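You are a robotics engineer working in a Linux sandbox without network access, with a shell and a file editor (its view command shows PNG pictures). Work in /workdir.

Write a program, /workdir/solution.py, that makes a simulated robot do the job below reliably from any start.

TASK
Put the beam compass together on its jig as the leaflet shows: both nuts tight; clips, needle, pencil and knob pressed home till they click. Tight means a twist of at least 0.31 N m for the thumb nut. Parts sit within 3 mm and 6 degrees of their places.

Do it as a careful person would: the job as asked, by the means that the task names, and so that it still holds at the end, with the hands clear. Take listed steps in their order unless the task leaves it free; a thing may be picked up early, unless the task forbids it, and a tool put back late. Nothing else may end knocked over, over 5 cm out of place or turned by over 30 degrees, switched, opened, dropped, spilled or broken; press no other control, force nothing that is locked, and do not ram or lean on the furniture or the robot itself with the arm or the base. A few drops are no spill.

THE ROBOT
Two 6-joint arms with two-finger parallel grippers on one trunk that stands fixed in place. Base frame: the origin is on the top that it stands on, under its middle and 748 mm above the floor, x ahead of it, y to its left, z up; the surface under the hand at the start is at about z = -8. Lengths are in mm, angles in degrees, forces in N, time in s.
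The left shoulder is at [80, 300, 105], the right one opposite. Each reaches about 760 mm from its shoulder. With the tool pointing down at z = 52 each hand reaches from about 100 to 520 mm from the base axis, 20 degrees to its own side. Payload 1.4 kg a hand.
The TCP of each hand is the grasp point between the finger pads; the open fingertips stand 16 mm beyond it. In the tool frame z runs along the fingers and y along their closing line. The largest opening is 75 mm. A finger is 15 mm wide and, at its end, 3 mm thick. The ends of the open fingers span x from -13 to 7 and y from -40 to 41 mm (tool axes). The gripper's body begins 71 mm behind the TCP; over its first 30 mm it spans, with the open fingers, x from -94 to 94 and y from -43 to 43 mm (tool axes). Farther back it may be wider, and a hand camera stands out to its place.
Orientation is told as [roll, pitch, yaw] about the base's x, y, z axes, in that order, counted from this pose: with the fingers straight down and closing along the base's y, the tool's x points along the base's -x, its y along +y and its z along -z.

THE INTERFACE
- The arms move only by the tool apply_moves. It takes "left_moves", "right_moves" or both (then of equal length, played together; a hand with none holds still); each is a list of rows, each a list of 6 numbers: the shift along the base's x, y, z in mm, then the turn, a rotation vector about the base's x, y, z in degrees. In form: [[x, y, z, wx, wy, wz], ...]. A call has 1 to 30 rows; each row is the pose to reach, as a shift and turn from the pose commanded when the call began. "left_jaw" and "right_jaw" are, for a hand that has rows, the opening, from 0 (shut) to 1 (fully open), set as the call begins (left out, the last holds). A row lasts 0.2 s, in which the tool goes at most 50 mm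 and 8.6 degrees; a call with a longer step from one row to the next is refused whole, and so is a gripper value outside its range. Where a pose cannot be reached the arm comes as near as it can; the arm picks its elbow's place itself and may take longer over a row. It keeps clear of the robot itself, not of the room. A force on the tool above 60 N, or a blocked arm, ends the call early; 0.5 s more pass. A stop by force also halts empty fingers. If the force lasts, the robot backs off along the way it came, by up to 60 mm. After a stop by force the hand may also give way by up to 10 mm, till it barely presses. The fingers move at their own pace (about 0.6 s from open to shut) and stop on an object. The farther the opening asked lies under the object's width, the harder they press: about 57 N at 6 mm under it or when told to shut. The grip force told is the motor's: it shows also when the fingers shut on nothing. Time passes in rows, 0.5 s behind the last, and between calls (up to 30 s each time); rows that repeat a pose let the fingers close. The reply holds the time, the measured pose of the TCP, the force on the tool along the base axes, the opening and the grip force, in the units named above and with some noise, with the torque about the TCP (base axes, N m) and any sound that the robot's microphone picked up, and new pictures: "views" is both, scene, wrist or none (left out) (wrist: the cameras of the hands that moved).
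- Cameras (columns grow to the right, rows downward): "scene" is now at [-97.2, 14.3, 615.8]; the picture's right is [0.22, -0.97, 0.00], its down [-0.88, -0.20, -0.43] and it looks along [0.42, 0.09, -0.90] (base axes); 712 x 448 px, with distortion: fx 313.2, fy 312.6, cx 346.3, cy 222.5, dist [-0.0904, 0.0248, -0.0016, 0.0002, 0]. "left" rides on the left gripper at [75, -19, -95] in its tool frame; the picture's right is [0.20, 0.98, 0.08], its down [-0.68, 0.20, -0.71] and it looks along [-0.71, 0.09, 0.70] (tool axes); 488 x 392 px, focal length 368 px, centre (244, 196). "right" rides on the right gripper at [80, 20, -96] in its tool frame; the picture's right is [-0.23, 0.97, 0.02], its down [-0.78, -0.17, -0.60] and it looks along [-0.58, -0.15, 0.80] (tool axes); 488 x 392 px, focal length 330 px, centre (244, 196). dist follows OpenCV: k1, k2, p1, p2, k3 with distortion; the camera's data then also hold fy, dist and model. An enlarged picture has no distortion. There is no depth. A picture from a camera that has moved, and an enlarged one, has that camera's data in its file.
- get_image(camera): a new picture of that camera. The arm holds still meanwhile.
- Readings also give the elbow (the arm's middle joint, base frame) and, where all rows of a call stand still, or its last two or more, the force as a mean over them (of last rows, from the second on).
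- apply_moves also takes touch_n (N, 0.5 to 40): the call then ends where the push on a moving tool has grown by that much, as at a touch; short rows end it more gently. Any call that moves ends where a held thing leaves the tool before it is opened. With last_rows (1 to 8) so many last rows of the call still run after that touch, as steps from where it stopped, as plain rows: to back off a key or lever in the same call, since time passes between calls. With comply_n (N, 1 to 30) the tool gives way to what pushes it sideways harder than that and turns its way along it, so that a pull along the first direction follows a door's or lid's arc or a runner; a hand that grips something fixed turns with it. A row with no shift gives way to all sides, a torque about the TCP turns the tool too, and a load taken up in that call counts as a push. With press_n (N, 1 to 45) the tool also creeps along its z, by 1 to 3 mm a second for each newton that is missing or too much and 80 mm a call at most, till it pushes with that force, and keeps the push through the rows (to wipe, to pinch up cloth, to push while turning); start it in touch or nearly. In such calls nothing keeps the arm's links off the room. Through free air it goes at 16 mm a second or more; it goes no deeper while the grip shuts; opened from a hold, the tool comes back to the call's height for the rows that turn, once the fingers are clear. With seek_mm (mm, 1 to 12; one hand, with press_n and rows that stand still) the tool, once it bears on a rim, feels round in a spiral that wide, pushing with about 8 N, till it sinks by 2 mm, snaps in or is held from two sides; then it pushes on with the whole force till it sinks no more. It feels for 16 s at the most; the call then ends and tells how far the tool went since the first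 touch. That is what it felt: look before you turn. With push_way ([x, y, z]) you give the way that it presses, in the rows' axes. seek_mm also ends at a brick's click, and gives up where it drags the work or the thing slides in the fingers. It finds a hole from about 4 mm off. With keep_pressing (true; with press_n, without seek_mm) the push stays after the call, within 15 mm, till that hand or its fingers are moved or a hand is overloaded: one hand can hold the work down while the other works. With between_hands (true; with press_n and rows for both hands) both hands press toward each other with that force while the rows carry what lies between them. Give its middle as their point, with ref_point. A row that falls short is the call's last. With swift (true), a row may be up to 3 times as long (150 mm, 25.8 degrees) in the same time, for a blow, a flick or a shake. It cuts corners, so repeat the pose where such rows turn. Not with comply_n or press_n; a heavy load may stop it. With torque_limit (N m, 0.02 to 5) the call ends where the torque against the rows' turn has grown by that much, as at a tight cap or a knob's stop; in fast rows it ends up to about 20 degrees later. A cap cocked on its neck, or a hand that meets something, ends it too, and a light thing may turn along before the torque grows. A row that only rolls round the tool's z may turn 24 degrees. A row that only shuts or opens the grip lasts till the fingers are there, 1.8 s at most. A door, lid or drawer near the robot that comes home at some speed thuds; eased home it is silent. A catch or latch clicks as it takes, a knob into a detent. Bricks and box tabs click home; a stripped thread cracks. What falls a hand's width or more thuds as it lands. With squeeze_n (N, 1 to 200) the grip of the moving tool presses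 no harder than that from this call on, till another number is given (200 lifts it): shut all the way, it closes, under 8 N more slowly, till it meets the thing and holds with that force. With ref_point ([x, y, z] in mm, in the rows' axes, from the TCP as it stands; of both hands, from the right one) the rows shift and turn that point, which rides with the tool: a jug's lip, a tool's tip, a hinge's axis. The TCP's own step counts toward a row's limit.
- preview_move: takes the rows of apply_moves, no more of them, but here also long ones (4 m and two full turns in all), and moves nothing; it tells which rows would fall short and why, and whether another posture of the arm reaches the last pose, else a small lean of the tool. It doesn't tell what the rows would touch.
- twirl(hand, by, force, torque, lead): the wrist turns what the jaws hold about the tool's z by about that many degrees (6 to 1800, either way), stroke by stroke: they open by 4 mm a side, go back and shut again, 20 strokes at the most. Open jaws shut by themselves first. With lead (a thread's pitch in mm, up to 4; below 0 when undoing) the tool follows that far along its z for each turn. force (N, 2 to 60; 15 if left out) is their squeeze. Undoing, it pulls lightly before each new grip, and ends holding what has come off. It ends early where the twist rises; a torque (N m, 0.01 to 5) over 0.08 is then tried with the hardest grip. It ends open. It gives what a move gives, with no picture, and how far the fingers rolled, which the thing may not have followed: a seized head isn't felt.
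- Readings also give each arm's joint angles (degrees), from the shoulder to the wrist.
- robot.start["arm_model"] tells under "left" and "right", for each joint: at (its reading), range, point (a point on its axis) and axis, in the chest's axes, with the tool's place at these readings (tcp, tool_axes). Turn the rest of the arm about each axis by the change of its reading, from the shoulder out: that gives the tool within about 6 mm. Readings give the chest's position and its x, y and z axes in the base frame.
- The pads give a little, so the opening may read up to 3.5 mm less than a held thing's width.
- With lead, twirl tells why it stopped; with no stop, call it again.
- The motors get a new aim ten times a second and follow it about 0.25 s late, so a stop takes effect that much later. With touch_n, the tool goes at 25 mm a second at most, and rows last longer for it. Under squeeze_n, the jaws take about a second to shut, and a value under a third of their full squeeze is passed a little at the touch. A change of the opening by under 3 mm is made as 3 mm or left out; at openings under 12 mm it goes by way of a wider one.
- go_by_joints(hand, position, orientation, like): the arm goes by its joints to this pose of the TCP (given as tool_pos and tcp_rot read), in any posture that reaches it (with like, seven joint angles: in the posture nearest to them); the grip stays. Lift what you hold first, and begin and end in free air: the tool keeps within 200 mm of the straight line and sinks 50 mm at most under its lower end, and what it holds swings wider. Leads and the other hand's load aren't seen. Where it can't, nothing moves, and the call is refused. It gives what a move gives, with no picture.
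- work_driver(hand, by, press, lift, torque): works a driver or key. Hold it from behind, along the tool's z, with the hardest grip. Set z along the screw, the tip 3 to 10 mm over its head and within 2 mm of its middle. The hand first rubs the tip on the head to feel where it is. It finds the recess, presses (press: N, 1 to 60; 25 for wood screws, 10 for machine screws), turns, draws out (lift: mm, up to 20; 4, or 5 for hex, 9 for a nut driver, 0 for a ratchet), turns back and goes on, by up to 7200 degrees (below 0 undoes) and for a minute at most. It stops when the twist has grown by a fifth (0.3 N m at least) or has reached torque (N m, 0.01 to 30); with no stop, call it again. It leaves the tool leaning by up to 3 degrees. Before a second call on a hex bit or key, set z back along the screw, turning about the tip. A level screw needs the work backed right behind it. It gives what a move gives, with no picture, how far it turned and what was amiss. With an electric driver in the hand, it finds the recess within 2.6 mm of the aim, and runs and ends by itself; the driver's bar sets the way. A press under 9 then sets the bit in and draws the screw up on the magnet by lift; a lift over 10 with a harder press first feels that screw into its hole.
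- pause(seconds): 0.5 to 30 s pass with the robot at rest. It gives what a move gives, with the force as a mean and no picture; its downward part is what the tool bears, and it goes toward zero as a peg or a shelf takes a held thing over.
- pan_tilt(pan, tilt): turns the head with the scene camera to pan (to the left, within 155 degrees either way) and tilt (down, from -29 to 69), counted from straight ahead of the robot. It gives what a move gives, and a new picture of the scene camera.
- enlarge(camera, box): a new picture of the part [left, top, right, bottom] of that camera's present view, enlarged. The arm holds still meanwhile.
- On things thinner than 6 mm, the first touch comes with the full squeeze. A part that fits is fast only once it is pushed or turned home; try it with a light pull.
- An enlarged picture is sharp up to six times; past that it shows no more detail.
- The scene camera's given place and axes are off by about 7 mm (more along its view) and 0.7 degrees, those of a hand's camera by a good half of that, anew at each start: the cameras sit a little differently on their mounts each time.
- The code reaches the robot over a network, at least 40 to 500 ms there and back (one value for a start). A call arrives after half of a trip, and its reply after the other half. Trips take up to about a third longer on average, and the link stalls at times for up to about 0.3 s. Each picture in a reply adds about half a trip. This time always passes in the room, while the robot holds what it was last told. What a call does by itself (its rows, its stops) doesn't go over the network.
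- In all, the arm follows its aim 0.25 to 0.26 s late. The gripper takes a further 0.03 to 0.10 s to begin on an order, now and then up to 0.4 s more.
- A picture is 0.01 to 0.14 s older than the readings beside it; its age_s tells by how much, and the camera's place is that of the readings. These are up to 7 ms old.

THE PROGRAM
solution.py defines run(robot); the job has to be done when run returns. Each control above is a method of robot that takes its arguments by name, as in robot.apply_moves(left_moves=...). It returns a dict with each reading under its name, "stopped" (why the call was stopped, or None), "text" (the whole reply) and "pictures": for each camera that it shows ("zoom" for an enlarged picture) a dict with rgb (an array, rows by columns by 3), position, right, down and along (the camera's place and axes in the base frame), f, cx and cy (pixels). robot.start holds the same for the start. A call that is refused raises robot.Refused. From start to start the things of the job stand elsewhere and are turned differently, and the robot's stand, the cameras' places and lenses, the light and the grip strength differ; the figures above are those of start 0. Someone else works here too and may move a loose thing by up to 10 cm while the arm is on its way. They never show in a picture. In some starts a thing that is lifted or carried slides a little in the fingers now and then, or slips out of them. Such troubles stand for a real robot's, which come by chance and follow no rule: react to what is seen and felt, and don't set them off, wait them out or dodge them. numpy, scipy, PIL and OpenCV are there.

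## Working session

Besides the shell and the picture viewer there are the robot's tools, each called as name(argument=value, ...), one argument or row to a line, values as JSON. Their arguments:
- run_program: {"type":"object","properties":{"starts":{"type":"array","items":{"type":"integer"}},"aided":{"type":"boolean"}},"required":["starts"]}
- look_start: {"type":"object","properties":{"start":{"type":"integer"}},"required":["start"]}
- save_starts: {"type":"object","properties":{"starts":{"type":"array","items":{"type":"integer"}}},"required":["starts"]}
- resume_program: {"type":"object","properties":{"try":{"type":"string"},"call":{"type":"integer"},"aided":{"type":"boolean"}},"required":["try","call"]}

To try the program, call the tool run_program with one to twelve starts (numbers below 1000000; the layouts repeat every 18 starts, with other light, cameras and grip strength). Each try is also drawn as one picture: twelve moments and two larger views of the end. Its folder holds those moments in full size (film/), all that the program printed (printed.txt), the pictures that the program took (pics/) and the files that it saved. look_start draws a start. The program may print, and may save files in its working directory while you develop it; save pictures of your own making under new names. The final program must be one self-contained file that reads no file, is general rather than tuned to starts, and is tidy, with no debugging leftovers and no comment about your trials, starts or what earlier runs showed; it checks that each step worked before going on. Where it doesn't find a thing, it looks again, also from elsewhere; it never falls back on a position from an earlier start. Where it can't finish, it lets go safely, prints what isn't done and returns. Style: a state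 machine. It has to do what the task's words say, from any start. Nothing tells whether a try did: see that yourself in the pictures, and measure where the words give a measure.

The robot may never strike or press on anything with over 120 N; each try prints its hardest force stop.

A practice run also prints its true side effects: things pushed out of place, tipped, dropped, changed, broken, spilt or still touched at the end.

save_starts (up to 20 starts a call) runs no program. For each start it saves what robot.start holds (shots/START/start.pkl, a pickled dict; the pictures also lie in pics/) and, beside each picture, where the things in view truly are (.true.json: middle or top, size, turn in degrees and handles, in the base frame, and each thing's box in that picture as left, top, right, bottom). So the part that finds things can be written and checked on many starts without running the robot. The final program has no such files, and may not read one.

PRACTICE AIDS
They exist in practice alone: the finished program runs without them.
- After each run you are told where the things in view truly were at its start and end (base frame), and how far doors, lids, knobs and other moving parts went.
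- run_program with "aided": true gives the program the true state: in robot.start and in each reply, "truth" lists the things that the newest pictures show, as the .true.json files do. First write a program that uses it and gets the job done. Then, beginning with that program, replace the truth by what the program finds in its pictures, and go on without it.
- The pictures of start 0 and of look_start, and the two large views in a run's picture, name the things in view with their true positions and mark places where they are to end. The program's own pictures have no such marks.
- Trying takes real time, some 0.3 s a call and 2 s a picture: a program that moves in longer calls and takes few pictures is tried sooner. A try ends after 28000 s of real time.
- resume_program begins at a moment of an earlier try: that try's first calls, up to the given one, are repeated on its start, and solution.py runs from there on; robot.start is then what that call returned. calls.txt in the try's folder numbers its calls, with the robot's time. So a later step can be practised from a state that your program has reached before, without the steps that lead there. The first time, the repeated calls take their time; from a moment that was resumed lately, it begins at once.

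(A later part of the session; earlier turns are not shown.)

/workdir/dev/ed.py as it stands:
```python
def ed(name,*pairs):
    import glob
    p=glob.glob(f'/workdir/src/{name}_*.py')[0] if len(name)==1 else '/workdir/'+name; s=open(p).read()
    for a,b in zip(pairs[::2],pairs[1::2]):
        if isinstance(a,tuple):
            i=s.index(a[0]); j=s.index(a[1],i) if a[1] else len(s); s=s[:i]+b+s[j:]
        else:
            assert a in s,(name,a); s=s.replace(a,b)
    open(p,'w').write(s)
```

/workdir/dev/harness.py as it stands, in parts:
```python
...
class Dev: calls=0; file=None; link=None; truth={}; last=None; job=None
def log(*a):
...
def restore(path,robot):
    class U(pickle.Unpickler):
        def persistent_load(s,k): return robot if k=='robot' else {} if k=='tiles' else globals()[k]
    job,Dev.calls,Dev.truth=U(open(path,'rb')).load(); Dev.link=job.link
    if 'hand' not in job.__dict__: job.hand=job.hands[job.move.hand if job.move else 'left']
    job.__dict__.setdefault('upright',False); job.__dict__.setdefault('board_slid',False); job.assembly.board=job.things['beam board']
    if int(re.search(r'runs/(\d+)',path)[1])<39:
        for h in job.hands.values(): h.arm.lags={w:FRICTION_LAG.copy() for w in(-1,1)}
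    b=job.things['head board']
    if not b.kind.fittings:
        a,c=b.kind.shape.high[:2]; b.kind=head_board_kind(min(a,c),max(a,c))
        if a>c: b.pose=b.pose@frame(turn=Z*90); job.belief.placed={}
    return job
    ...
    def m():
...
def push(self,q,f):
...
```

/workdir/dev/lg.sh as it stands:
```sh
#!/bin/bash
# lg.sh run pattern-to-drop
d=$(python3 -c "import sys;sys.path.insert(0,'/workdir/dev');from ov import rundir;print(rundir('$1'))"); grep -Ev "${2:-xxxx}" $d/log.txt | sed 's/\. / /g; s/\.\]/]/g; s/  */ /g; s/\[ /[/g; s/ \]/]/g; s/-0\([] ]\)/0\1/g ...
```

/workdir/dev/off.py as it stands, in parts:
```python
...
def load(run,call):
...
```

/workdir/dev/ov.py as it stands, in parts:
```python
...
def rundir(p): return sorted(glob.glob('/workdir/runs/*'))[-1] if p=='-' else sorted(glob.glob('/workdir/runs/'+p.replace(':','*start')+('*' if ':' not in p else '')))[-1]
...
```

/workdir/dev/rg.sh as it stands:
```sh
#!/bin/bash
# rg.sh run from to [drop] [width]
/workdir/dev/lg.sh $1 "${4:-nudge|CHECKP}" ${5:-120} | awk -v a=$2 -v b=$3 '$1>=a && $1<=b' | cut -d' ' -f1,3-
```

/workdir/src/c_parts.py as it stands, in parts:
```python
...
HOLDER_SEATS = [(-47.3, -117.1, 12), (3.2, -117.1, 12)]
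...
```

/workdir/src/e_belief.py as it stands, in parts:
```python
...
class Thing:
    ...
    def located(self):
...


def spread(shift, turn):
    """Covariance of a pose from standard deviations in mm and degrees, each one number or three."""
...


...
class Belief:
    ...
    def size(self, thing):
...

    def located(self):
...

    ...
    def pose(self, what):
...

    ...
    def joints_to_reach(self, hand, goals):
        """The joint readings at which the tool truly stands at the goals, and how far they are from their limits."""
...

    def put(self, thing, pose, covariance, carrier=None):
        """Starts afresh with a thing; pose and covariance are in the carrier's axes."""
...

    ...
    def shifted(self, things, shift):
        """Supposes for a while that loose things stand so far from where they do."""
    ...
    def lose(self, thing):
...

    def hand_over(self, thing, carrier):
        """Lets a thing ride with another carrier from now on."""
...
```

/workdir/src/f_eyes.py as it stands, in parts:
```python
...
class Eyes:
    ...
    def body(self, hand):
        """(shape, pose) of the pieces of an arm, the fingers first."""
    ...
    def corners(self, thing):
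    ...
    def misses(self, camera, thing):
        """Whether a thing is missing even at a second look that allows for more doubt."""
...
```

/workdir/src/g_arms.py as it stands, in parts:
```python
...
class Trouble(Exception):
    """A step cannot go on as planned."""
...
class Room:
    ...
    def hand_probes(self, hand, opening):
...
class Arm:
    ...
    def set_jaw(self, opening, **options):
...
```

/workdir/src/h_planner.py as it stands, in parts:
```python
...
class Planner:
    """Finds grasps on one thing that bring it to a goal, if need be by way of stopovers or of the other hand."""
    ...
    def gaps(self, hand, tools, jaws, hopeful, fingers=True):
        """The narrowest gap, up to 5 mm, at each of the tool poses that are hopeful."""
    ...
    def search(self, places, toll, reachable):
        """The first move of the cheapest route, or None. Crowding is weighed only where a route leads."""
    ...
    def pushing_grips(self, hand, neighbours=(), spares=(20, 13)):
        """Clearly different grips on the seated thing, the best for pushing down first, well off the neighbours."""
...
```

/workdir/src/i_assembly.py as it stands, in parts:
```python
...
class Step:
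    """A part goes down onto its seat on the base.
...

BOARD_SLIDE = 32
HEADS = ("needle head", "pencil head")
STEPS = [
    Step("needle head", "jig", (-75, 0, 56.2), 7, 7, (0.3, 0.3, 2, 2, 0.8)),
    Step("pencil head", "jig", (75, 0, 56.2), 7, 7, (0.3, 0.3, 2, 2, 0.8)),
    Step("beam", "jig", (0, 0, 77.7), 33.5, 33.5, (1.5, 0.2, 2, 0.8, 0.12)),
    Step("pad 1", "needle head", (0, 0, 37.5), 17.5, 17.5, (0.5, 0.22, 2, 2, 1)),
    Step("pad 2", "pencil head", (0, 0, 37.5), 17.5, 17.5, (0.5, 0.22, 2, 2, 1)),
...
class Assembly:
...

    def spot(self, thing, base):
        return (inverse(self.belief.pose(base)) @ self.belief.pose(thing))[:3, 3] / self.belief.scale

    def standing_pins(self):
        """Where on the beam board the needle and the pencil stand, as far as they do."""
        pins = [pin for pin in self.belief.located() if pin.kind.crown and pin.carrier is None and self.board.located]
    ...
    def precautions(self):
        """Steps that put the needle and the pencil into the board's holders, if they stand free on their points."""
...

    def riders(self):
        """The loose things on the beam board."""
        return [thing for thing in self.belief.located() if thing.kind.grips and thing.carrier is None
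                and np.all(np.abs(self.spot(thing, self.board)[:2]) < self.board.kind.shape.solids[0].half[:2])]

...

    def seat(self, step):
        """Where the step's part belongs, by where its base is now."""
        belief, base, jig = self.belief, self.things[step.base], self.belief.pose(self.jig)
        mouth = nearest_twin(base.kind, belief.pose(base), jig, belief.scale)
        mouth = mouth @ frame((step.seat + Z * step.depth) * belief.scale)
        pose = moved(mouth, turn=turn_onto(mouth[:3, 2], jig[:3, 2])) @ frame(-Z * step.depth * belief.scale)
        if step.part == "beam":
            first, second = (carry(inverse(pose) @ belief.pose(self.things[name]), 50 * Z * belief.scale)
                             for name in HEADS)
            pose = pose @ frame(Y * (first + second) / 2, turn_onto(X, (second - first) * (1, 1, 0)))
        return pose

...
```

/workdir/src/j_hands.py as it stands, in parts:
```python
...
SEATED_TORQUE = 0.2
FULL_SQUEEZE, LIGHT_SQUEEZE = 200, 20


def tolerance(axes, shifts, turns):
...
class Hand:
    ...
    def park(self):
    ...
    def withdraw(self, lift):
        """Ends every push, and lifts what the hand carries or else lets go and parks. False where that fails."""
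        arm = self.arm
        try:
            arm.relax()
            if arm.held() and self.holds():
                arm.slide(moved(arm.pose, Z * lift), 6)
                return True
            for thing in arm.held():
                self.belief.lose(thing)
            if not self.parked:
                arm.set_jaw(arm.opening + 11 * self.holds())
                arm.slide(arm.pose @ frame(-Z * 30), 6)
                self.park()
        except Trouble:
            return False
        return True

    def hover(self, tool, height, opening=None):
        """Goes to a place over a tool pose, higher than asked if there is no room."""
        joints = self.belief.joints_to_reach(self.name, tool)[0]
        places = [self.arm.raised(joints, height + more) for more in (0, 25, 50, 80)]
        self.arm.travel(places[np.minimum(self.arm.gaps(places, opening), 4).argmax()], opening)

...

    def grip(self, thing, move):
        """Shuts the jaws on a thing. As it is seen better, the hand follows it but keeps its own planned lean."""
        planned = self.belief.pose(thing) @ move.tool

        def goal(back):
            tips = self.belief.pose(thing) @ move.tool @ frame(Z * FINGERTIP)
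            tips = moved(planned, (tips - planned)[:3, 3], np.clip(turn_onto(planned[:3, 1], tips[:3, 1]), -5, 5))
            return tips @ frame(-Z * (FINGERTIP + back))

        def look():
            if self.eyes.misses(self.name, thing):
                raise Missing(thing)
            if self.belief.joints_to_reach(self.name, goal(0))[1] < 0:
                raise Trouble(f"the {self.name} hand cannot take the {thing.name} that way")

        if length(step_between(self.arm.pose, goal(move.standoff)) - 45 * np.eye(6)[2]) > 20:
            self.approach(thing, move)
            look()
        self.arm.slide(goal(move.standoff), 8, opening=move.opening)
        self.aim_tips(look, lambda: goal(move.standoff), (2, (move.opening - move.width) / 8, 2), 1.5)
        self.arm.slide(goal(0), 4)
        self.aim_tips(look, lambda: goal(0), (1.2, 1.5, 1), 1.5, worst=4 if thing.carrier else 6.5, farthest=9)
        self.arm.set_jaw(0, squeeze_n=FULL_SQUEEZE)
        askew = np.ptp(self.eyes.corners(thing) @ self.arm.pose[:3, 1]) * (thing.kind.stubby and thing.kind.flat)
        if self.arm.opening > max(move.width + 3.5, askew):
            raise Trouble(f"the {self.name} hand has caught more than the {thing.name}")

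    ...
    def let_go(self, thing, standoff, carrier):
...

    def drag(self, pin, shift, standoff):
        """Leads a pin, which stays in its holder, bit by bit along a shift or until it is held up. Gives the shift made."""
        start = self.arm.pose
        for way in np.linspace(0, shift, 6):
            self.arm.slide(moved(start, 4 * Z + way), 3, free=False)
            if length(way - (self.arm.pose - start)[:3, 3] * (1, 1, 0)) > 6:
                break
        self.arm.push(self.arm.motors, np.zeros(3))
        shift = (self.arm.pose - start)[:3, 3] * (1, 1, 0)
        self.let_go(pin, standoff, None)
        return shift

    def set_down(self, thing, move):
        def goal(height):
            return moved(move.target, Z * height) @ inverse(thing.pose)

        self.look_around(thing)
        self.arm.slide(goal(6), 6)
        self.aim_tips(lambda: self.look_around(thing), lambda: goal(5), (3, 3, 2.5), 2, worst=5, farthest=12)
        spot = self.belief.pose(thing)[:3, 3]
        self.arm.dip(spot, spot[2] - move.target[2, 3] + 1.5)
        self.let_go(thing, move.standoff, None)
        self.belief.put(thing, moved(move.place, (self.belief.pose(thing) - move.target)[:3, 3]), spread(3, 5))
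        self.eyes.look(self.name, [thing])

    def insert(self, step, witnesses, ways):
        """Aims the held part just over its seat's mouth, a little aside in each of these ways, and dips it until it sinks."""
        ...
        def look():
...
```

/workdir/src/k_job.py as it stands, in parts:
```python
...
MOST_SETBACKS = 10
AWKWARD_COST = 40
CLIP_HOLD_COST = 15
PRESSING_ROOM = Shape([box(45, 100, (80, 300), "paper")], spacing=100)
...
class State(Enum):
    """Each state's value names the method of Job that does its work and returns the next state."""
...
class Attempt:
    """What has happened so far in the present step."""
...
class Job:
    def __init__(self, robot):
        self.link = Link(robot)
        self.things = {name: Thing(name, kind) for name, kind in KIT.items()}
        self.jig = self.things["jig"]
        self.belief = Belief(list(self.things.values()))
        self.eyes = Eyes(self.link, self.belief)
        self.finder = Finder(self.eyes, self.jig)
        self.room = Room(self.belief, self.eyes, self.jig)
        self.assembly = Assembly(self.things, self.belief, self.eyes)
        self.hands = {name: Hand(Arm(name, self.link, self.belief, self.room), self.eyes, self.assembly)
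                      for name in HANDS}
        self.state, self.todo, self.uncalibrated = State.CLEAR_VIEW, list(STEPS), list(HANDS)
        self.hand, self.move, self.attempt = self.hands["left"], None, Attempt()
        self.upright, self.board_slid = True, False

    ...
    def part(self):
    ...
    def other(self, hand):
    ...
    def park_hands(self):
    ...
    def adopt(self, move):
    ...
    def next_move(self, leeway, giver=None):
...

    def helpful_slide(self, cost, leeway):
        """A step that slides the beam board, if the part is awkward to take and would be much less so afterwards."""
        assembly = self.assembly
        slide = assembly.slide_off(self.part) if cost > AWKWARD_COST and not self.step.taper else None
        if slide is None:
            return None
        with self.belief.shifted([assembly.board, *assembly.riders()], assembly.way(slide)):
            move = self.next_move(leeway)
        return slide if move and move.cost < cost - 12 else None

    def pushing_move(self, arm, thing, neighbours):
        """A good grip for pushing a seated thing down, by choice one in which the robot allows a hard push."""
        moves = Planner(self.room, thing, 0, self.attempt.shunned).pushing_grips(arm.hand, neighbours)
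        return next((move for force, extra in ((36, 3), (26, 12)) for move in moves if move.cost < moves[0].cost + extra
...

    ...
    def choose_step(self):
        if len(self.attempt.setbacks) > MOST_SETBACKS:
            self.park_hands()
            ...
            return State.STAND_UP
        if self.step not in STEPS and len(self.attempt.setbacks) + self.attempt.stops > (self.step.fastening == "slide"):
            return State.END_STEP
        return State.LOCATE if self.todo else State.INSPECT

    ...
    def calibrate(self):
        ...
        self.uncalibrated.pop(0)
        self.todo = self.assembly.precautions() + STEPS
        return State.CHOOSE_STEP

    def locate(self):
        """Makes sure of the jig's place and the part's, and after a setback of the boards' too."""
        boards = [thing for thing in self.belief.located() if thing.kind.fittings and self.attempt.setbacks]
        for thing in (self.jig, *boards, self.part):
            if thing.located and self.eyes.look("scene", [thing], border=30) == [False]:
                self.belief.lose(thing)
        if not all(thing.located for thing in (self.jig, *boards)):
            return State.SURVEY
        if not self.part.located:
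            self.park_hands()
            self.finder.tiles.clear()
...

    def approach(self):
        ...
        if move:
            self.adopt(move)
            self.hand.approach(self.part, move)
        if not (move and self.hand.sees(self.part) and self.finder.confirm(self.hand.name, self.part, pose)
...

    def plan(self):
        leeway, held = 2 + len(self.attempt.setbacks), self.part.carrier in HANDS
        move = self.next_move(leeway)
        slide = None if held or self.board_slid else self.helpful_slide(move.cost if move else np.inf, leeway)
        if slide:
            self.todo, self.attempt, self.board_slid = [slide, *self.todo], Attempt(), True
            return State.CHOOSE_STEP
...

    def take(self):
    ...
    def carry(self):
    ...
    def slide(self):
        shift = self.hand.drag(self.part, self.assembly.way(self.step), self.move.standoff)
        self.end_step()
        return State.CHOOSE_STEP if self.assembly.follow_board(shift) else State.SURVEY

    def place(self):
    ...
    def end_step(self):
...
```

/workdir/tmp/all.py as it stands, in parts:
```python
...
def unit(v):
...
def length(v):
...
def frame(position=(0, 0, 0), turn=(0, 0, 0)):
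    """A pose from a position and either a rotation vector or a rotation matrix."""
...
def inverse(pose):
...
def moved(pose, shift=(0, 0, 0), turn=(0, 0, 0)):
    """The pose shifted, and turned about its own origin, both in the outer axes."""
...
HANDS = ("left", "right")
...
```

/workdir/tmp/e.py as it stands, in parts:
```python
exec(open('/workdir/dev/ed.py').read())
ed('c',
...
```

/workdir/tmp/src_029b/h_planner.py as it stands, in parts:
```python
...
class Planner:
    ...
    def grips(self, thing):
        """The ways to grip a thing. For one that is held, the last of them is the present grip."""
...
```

```bash
cd /workdir && dev/rg.sh 052:199 1180 1405 'nudge|CHECKP|see|miss|push|aim' 190 | head -70
```

```text
1182 dip 11.5 6.9 [-6.3 0.9 2.2]
1184 dip 8.6 -0.5 [-7.1 0.1 1.8]
1186 dip -4.5 -3.7 [1.3 -1.5 -0.2]
1191 dip 13.6 11.7 [-0.5 0 0.6]
1192 INSERT knob [0.3 1.2 5.6 -2.2 -0.5 0]
1196 PLACE knob [0 -0.8 3 -0.3 0.2 0]
1200 TROUBLE verify the knob is not where it should be
1206 tipped [0 0 0 0 0 0]
1207 tipped [-0.5 -6.2 1.7 8.1 -0.1 0]
1211 CALL apply_moves {'swift': False} right hand out of reach, approached as far as the arm can: row 1 (row 1: the arm would meet the other arm; short by 5.0 mm and 0.0 degrees)
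1212 TROUBLE stand_up the right arm did not get there: out of reach
1215 CALL apply_moves {'swift': False} right hand out of reach, approached as far as the arm can: row 4 (row 4: the arm would meet the other arm; short by 8.0 mm and 0.0 degrees)
1216 REFUSED go_by_joints was refused: it found no way there; nothing moved
1218 REFUSED go_by_joints was refused: it found no way there; nothing moved
1222 CALL apply_moves {'swift': False} right hand out of reach, approached as far as the arm can: row 12 (row 12: joint 4 at its end (1 is at the shoulder); short by 21.0 mm and 5.0 de
1223 TROUBLE recover the right hand does not come free
1229 tipped [0 0 0 0 0 0]
1230 tipped [-0.2 1.9 -0.3 8.2 0 0]
1234 exam scene knob 0.79 [378 298 120] up [0.1 0.9 0.5]
1242 exam left knob 0.9 [379 298 117] up [0.3 0.8 0.5]
1242 exam settle knob [0 0 0]
1242 PLAN knob left insert cost 15.2 open 44 lean 20/68 cpu 10.6
1246 PLAN knob left insert cost 14.2 open 44 lean 5/60 cpu 8.5
1259 PLAN knob left insert cost 12.2 open 0 lean 3/60 cpu 1.0
1269 dip 11.1 6.9 [-2.5 -3.3 0]
1270 INSERT knob [-0.2 2.3 7.1 -1.7 -1.4 0]
1274 PLACE knob [-0.1 2.4 6.4 0.6 -0.3 0]
1276 TROUBLE verify the knob does not sit well
1282 tipped [-1.2 1 -0.7 0.1 -0.3 0]
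1283 tipped [-0.9 1.5 -0.5 0.3 -0.1 0]
1293 exam left knob 0.83 [353 303 130] up [0 0 1]
1293 exam settle knob [0 0 0]
1293 PLAN knob left insert cost 0.6 open 44 lean 9/8 cpu 1.2
1295 PLAN knob left insert cost 0.4 open 44 lean 9/8 cpu 0.4
1309 PLAN knob left insert cost 0.2 open 0 lean 9/7 cpu 0.2
1325 dip 11.2 10.9 [-1.5 0 -1.9]
1326 INSERT knob [-0.1 0.3 4.3 -2.9 -0.5 0]
1330 PLACE knob [0.3 0.4 5.7 0.1 0.1 0]
1332 VERIFY knob [0 0 1.9 0.9 0.8 0]
1334 preview right hand would fall short: row 9, 10 (row 9: the arm would meet the other arm; short by 29.0 mm and 0.0 degrees; another posture of the arm reaches the last pose)
1335 preview right hand would fall short: row 9, 10 (row 9: the arm would meet the other arm; short by 29.0 mm and 0.0 degrees; another posture of the arm reaches the last pose)
1347 PLAN knob right insert cost 1.4 open 36 lean 23/0 cpu 0.7
1365 CALL apply_moves {'swift': False} heard: snap
1371 PLAN knob left insert cost 0.1 open 44 lean 9/0 cpu 0.6
1373 VERIFY knob [-0.1 0.2 0.5 0.9 0.7 0]
1376 tipped [0 0.4 0.5 -0.1 0.1 0]
1377 tipped [0.2 -0.2 1.4 0.3 -0.2 0]
1405 FINAL needle head [-0.4 0.1 0.5 -0.1 -0.6 0.4]
1405 FINAL pencil head [0.1 0.4 0.5 -0.1 -0.6 0.2]
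1405 FINAL beam [-0.3 1 0.1 1.6 0 -0.1]
1405 FINAL pad 1 [0.2 -0.2 0.1 0 0 -0.1]
1405 FINAL pad 2 [0 0 0 0 0 0.1]
1405 FINAL nut 1 [0.2 -0.2 0.1 0 0 0]
1405 FINAL nut 2 [-0.1 0 0 0 0 0]
1405 FINAL clip 1 [-0.1 0.2 -0.1 0 0 0.3]
1405 FINAL clip 2 [0 0 0 0 0 0]
1405 FINAL needle [0 0 0 0 0 0]
1405 FINAL pencil [0 0 0 0 0 0]
1405 FINAL knob [0 0 0 0 0 0]
1405 END cpu 151
```

```bash
cd /workdir && python3 - <<'E'
exec(open('/workdir/dev/ed.py').read())
ed('i','BOARD_SLIDE = 32','BOARD_SLIDE = 65',
('    def riders(self):','    def seat(self, step):'),
'''    def riders(self, board):
        """The loose things on a board."""
        return [thing for thing in self.belief.located() if thing.kind.grips and thing.carrier is None
                and np.all(np.abs(self.spot(thing, board)[:2]) < board.kind.shape.solids[0].half[:2])]

    def slides(self, part):
        """If the board's holders stand close by a part, steps that slide it by a pin up to the leaflet, and back."""
        belief, to_leaflet = self.belief, inverse(self.belief.pose(self.things["leaflet"]))
        for name, tip in sorted(self.standing_pins().items(), key=lambda item: abs(item[1][0])):
            to_part, *to_holders = (length((tip - spot)[:2]) for spot in (self.spot(part, self.board), *HOLDER_SEATS))
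            if to_part < 75 and min(to_holders) < 6:
                room = min(carry(to_leaflet, self.eyes.corners(self.board))[:, 2].min() + 12, BOARD_SLIDE) / belief.scale
                spots = carry(inverse(belief.pose(self.jig)) @ belief.pose(self.board), [tip - room * unit(tip), tip])
                return [Step(name, "jig", tuple(spot), 0, 0, (), "slide") for spot in spots]
        return []

    def way(self, step):
        """The level shift that takes the step's part over its seat."""
        return (self.seat(step) - self.belief.pose(self.things[step.part]))[:3, 3] * (1, 1, 0)

    def follow_board(self, board, shift=0):
        """Looks for a board, shifted by about so much, and takes its riders along. False if it is lost."""
        belief, riders = self.belief, self.riders(board)
        for thing in riders:
            belief.put(thing, inverse(belief.pose(board)) @ belief.pose(thing), spread(2, 3), board)
        belief.put(board, moved(belief.pose(board), shift), spread((6, 6, 2), (0.3, 0.3, 3)))
        missing = self.eyes.misses("scene", board)
        for thing in riders:
            belief.hand_over(thing, None)
        for thing in (board, *riders) * missing:
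            belief.lose(thing)
        return not missing

''',
'''    def spot(self, thing, base):
        return (inverse(self.belief.pose(base)) @ self.belief.pose(thing))[:3, 3] / self.belief.scale
''','''    def spot(self, thing, base):
        """Where on a base a thing's middle is, or a pin's point."""
        point = thing.kind.shape.middle * (thing.kind.crown is None)
        return carry(inverse(self.belief.pose(base)) @ self.belief.pose(thing), point * self.belief.scale) / self.belief.scale
''')
ed('j',('    def drag(self, pin, shift, standoff):','    def set_down(self, thing, move):'),
'''    def drag(self, pin, shift, standoff):
        """Leads a pin, which stays in its holder, bit by bit along a shift or until it is held up. Gives the shift made."""
        start, made, lead = self.arm.pose, np.zeros(3), 0
        while length(made) < length(shift) - 1 and lead < length(made) + MOST_DRAG_LAG:
            self.arm.slide(moved(start, 4 * Z + lead * unit(shift)), 3, free=False)
            made, lead = (self.arm.pose - start)[:3, 3] * (1, 1, 0), lead + 6
        self.arm.push(self.arm.motors, np.zeros(3))
        self.let_go(pin, standoff, None)
        return made

''',
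'FULL_SQUEEZE, LIGHT_SQUEEZE = 200, 20\n','FULL_SQUEEZE, LIGHT_SQUEEZE = 200, 20\nMOST_DRAG_LAG = 36\n',
'''        self.arm.set_jaw(0, squeeze_n=FULL_SQUEEZE)
        askew''','''        if self.jaw_room(thing, self.arm.pose, move) < min(self.jaw_room(thing, goal(0), move), 0) - 3:
            raise Trouble(f"the {self.name} hand would catch more than the {thing.name}")
        self.arm.set_jaw(0, squeeze_n=FULL_SQUEEZE)
        askew''',
'    def grip(self, thing, move):','''    def jaw_room(self, thing, tool, move):
        """How far the fingers, shutting on a thing at a tool pose, keep from what stands on the boards."""
        fittings = [(board.kind.fittings, self.belief.pose(board), self.belief.size(board))
                    for board in self.belief.located() if board.kind.fittings]
        probes = np.vstack(self.room.hand_probes(self.name, np.linspace(move.width, move.opening, 5)))
        return self.room.gaps(self.name, self.belief.joints_to_reach(self.name, tool)[0], probes[probes[:, 2] < 12], fittings, 5)[0]

    def grip(self, thing, move):''',
'''                arm.slide(arm.pose @ frame(-Z * 30), 6)
                self.park()''','''                arm.slide(arm.pose @ frame(-Z * 30), 6)
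                with contextlib.suppress(Trouble):
                    self.hover(arm.pose, 80)
                self.park()''')
ed('j','def jaw_room(self, thing, tool, move):','def jaw_room(self, tool, move):','self.jaw_room(thing, ','self.jaw_room(',
'shutting on a thing at a tool pose','shutting at a tool pose',
'''        return self.room.gaps(self.name, self.belief.joints_to_reach(self.name, tool)[0], probes[probes[:, 2] < 12], fittings, 5)[0]
''','''        joints = self.belief.joints_to_reach(self.name, tool)[0]
        return self.room.gaps(self.name, joints, probes[probes[:, 2] < 12], fittings, 5)[0]
''')
ed('k',('    def plan(self):','        self.adopt(move)\n        if held:'),
'''    def plan(self):
        leeway, held = min(2 + len(self.attempt.setbacks), 6), self.part.carrier in HANDS
        move = self.next_move(leeway)
        if not held and self.make_room(move.cost if move else np.inf, leeway):
            return State.CHOOSE_STEP
''',
('    def helpful_slide(self, cost, leeway):','    def pushing_move'),
'''    def put_first(self, step):
        self.todo, self.attempt = [step, *self.todo], Attempt()
        self.helping_steps.append(step)

    def make_room(self, cost, leeway):
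        """Has the beam board slid away until the pins' turn, if that makes an awkward part easier to take. True if so."""
        assembly, first_pin = self.assembly, np.argmax([step.taper for step in self.todo])
        slides = assembly.slides(self.part) if cost > AWKWARD_COST and first_pin else []
        if not slides or any(step.fastening == "slide" for step in self.helping_steps):
            return False
        with self.belief.shifted([assembly.board, *assembly.riders(assembly.board)], assembly.way(slides[0])):
            move = self.next_move(leeway)
        if move is None or move.cost > cost - SLIDING_COST:
            return False
        self.todo.insert(first_pin, slides[1])
        self.put_first(slides[0])
        return True

''',
'AWKWARD_COST = 40\n','AWKWARD_COST, SLIDING_COST = 35, 9\n',
'''        self.end_step()
        return State.CHOOSE_STEP if self.assembly.follow_board(shift) else State.SURVEY
''','''        self.end_step()
        return State.CHOOSE_STEP if self.assembly.follow_board(self.assembly.board, shift) else State.SURVEY
''',
'''        if self.step not in STEPS and len(self.attempt.setbacks) + self.attempt.stops > (self.step.fastening == "slide"):
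            return State.END_STEP
''','''        if self.step not in STEPS and len(self.attempt.setbacks) + self.attempt.stops > 2 * (self.step.fastening == "slide"):
            return State.END_STEP
        for step in self.assembly.precautions():
            if self.step in STEPS and not self.step.taper and all(step.part != each.part for each in self.helping_steps):
                self.put_first(step)
''',
'''        self.todo = self.assembly.precautions() + STEPS
''','',
'self.upright, self.board_slid = True, False','self.upright, self.helping_steps = True, []',
('        boards = [thing for thing in self.belief.located() if thing.kind.fittings and self.attempt.setbacks]','        if not self.part.located:\n            self.park_hands()'),
'''        boards = [thing for thing in self.belief.located() if thing.kind.fittings and self.attempt.setbacks]
        in_place = [self.assembly.follow_board(board) for board in boards]
        for thing in (self.jig, self.part):
            if thing.located and self.eyes.look("scene", [thing], border=30) == [False]:
                self.belief.lose(thing)
        if not (self.jig.located and all(in_place)):
            return State.SURVEY
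''')
E
sed -i "s/job.__dict__.setdefault('board_slid',False);/job.__dict__.setdefault('helping_steps',[]);/" dev/harness.py; grep -n "def put\b" -A6 src/e_belief.py
```

```text
180:    def put(self, thing, pose, covariance, carrier=None):
181-        """Starts afresh with a thing; pose and covariance are in the carrier's axes."""
182-        slot = self.slots[thing]
183-        thing.carrier, thing.pose, self.placed = carrier, pose, {}
184-        self.values[slot] = self.covariance[slot] = self.covariance[:, slot] = 0
185-        self.loosen(thing, turned_spread(pose[:3, :3].T, covariance))
186-
```

```bash
cd /workdir && python3 - <<'E'
exec(open('/workdir/dev/ed.py').read())
ed('i',('                room = min(carry(to_leaflet','        return []\n'),
'''                room = min(carry(to_leaflet, self.eyes.corners(self.board))[:, 2].min() + 12, BOARD_SLIDE)
                home = self.spot(self.things[name], self.jig)
                away = unit((self.spot(self.board, self.jig) - home) * (1, 1, 0)) * room / belief.scale
                return [Step(name, "jig", tuple(seat), 0, 0, (), "slide") for seat in (home + away, home)]
''')
E
cat > exp/rp.py <<'E'
exec(open('/workdir/dev/off.py').read())
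for r in sys.argv[1:]:
    out=[]
    for l in open(rundir(r)+'/log.txt'):
        if re.search('CHECKPOINT (take|carry)',l):
            c=int(l.split()[0]); J=load(r,c); J.reachable=lambda *a:True
            if J.state.name not in('TAKE','CARRY'): continue
            old=J.move; t=time.time(); m=J.next_move(2+len(J.attempt.setbacks))
            if m is None or m.cost>old.cost+1.5: out.append(f'{c} {J.state.name} {J.step.part} {old.cost:.0f}->{m and round(m.cost)} ({time.time()-t:.0f}s)')
        if 'CHECKPOINT brace' in l or 'CHECKPOINT press' in l:
            c=int(l.split()[0]); J=load(r,c)
            try:
                if J.state.name=='PRESS':
                    h=J.hand; mv=Planner(J.room,J.part).pushing_grips(J.other(h).name,[(s,p,1) for s,p in J.eyes.body(h.name)])
                    mb=Planner(J.room,J.things['beam']).pushing_grips(h.name); out.append(f'[{mv[0].cost:.0f} {mb[0].cost:.0f}]')
            except Trouble as e: out.append(f'{c} {e}')
    print(r,*out,sep=' | ',flush=True)
E
python3 exp/rp.py 052:207 052:208 052:200 > tmp/o1.txt 2>&1 & python3 exp/rp.py 052:201 052:206 052:198 052:199 > tmp/o2.txt 2>&1; wait; cat tmp/o1.txt tmp/o2.txt
```

```text
052:207 | [7 0] | 1148 the right hand finds no grip on the beam | 1257 the right hand finds no grip on the beam | [18 0] | 1490 the right hand finds no grip on the beam
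052:208 | 691 TAKE clip 1 16->18 (34s) | [1 0] | 801 TAKE clip 2 30->32 (44s) | [1 1] | [5 1] | [2 0] | [2 1]
052:200 | [2 0] | [2 0] | [5 0] | [4 0] | [3 0]
052:201 | [4 0] | [2 0] | [5 0] | [8 1] | [2 0]
052:206 | [3 0] | [3 1] | [4 1] | [6 0] | [1 1]
052:198 | 660 TAKE clip 1 28->29 (22s) | [3 0] | [3 1] | [6 1] | [7 0] | [2 1]
052:199 | [4 1] | [2 14] | [5 15] | [7 1] | [0 26]
```

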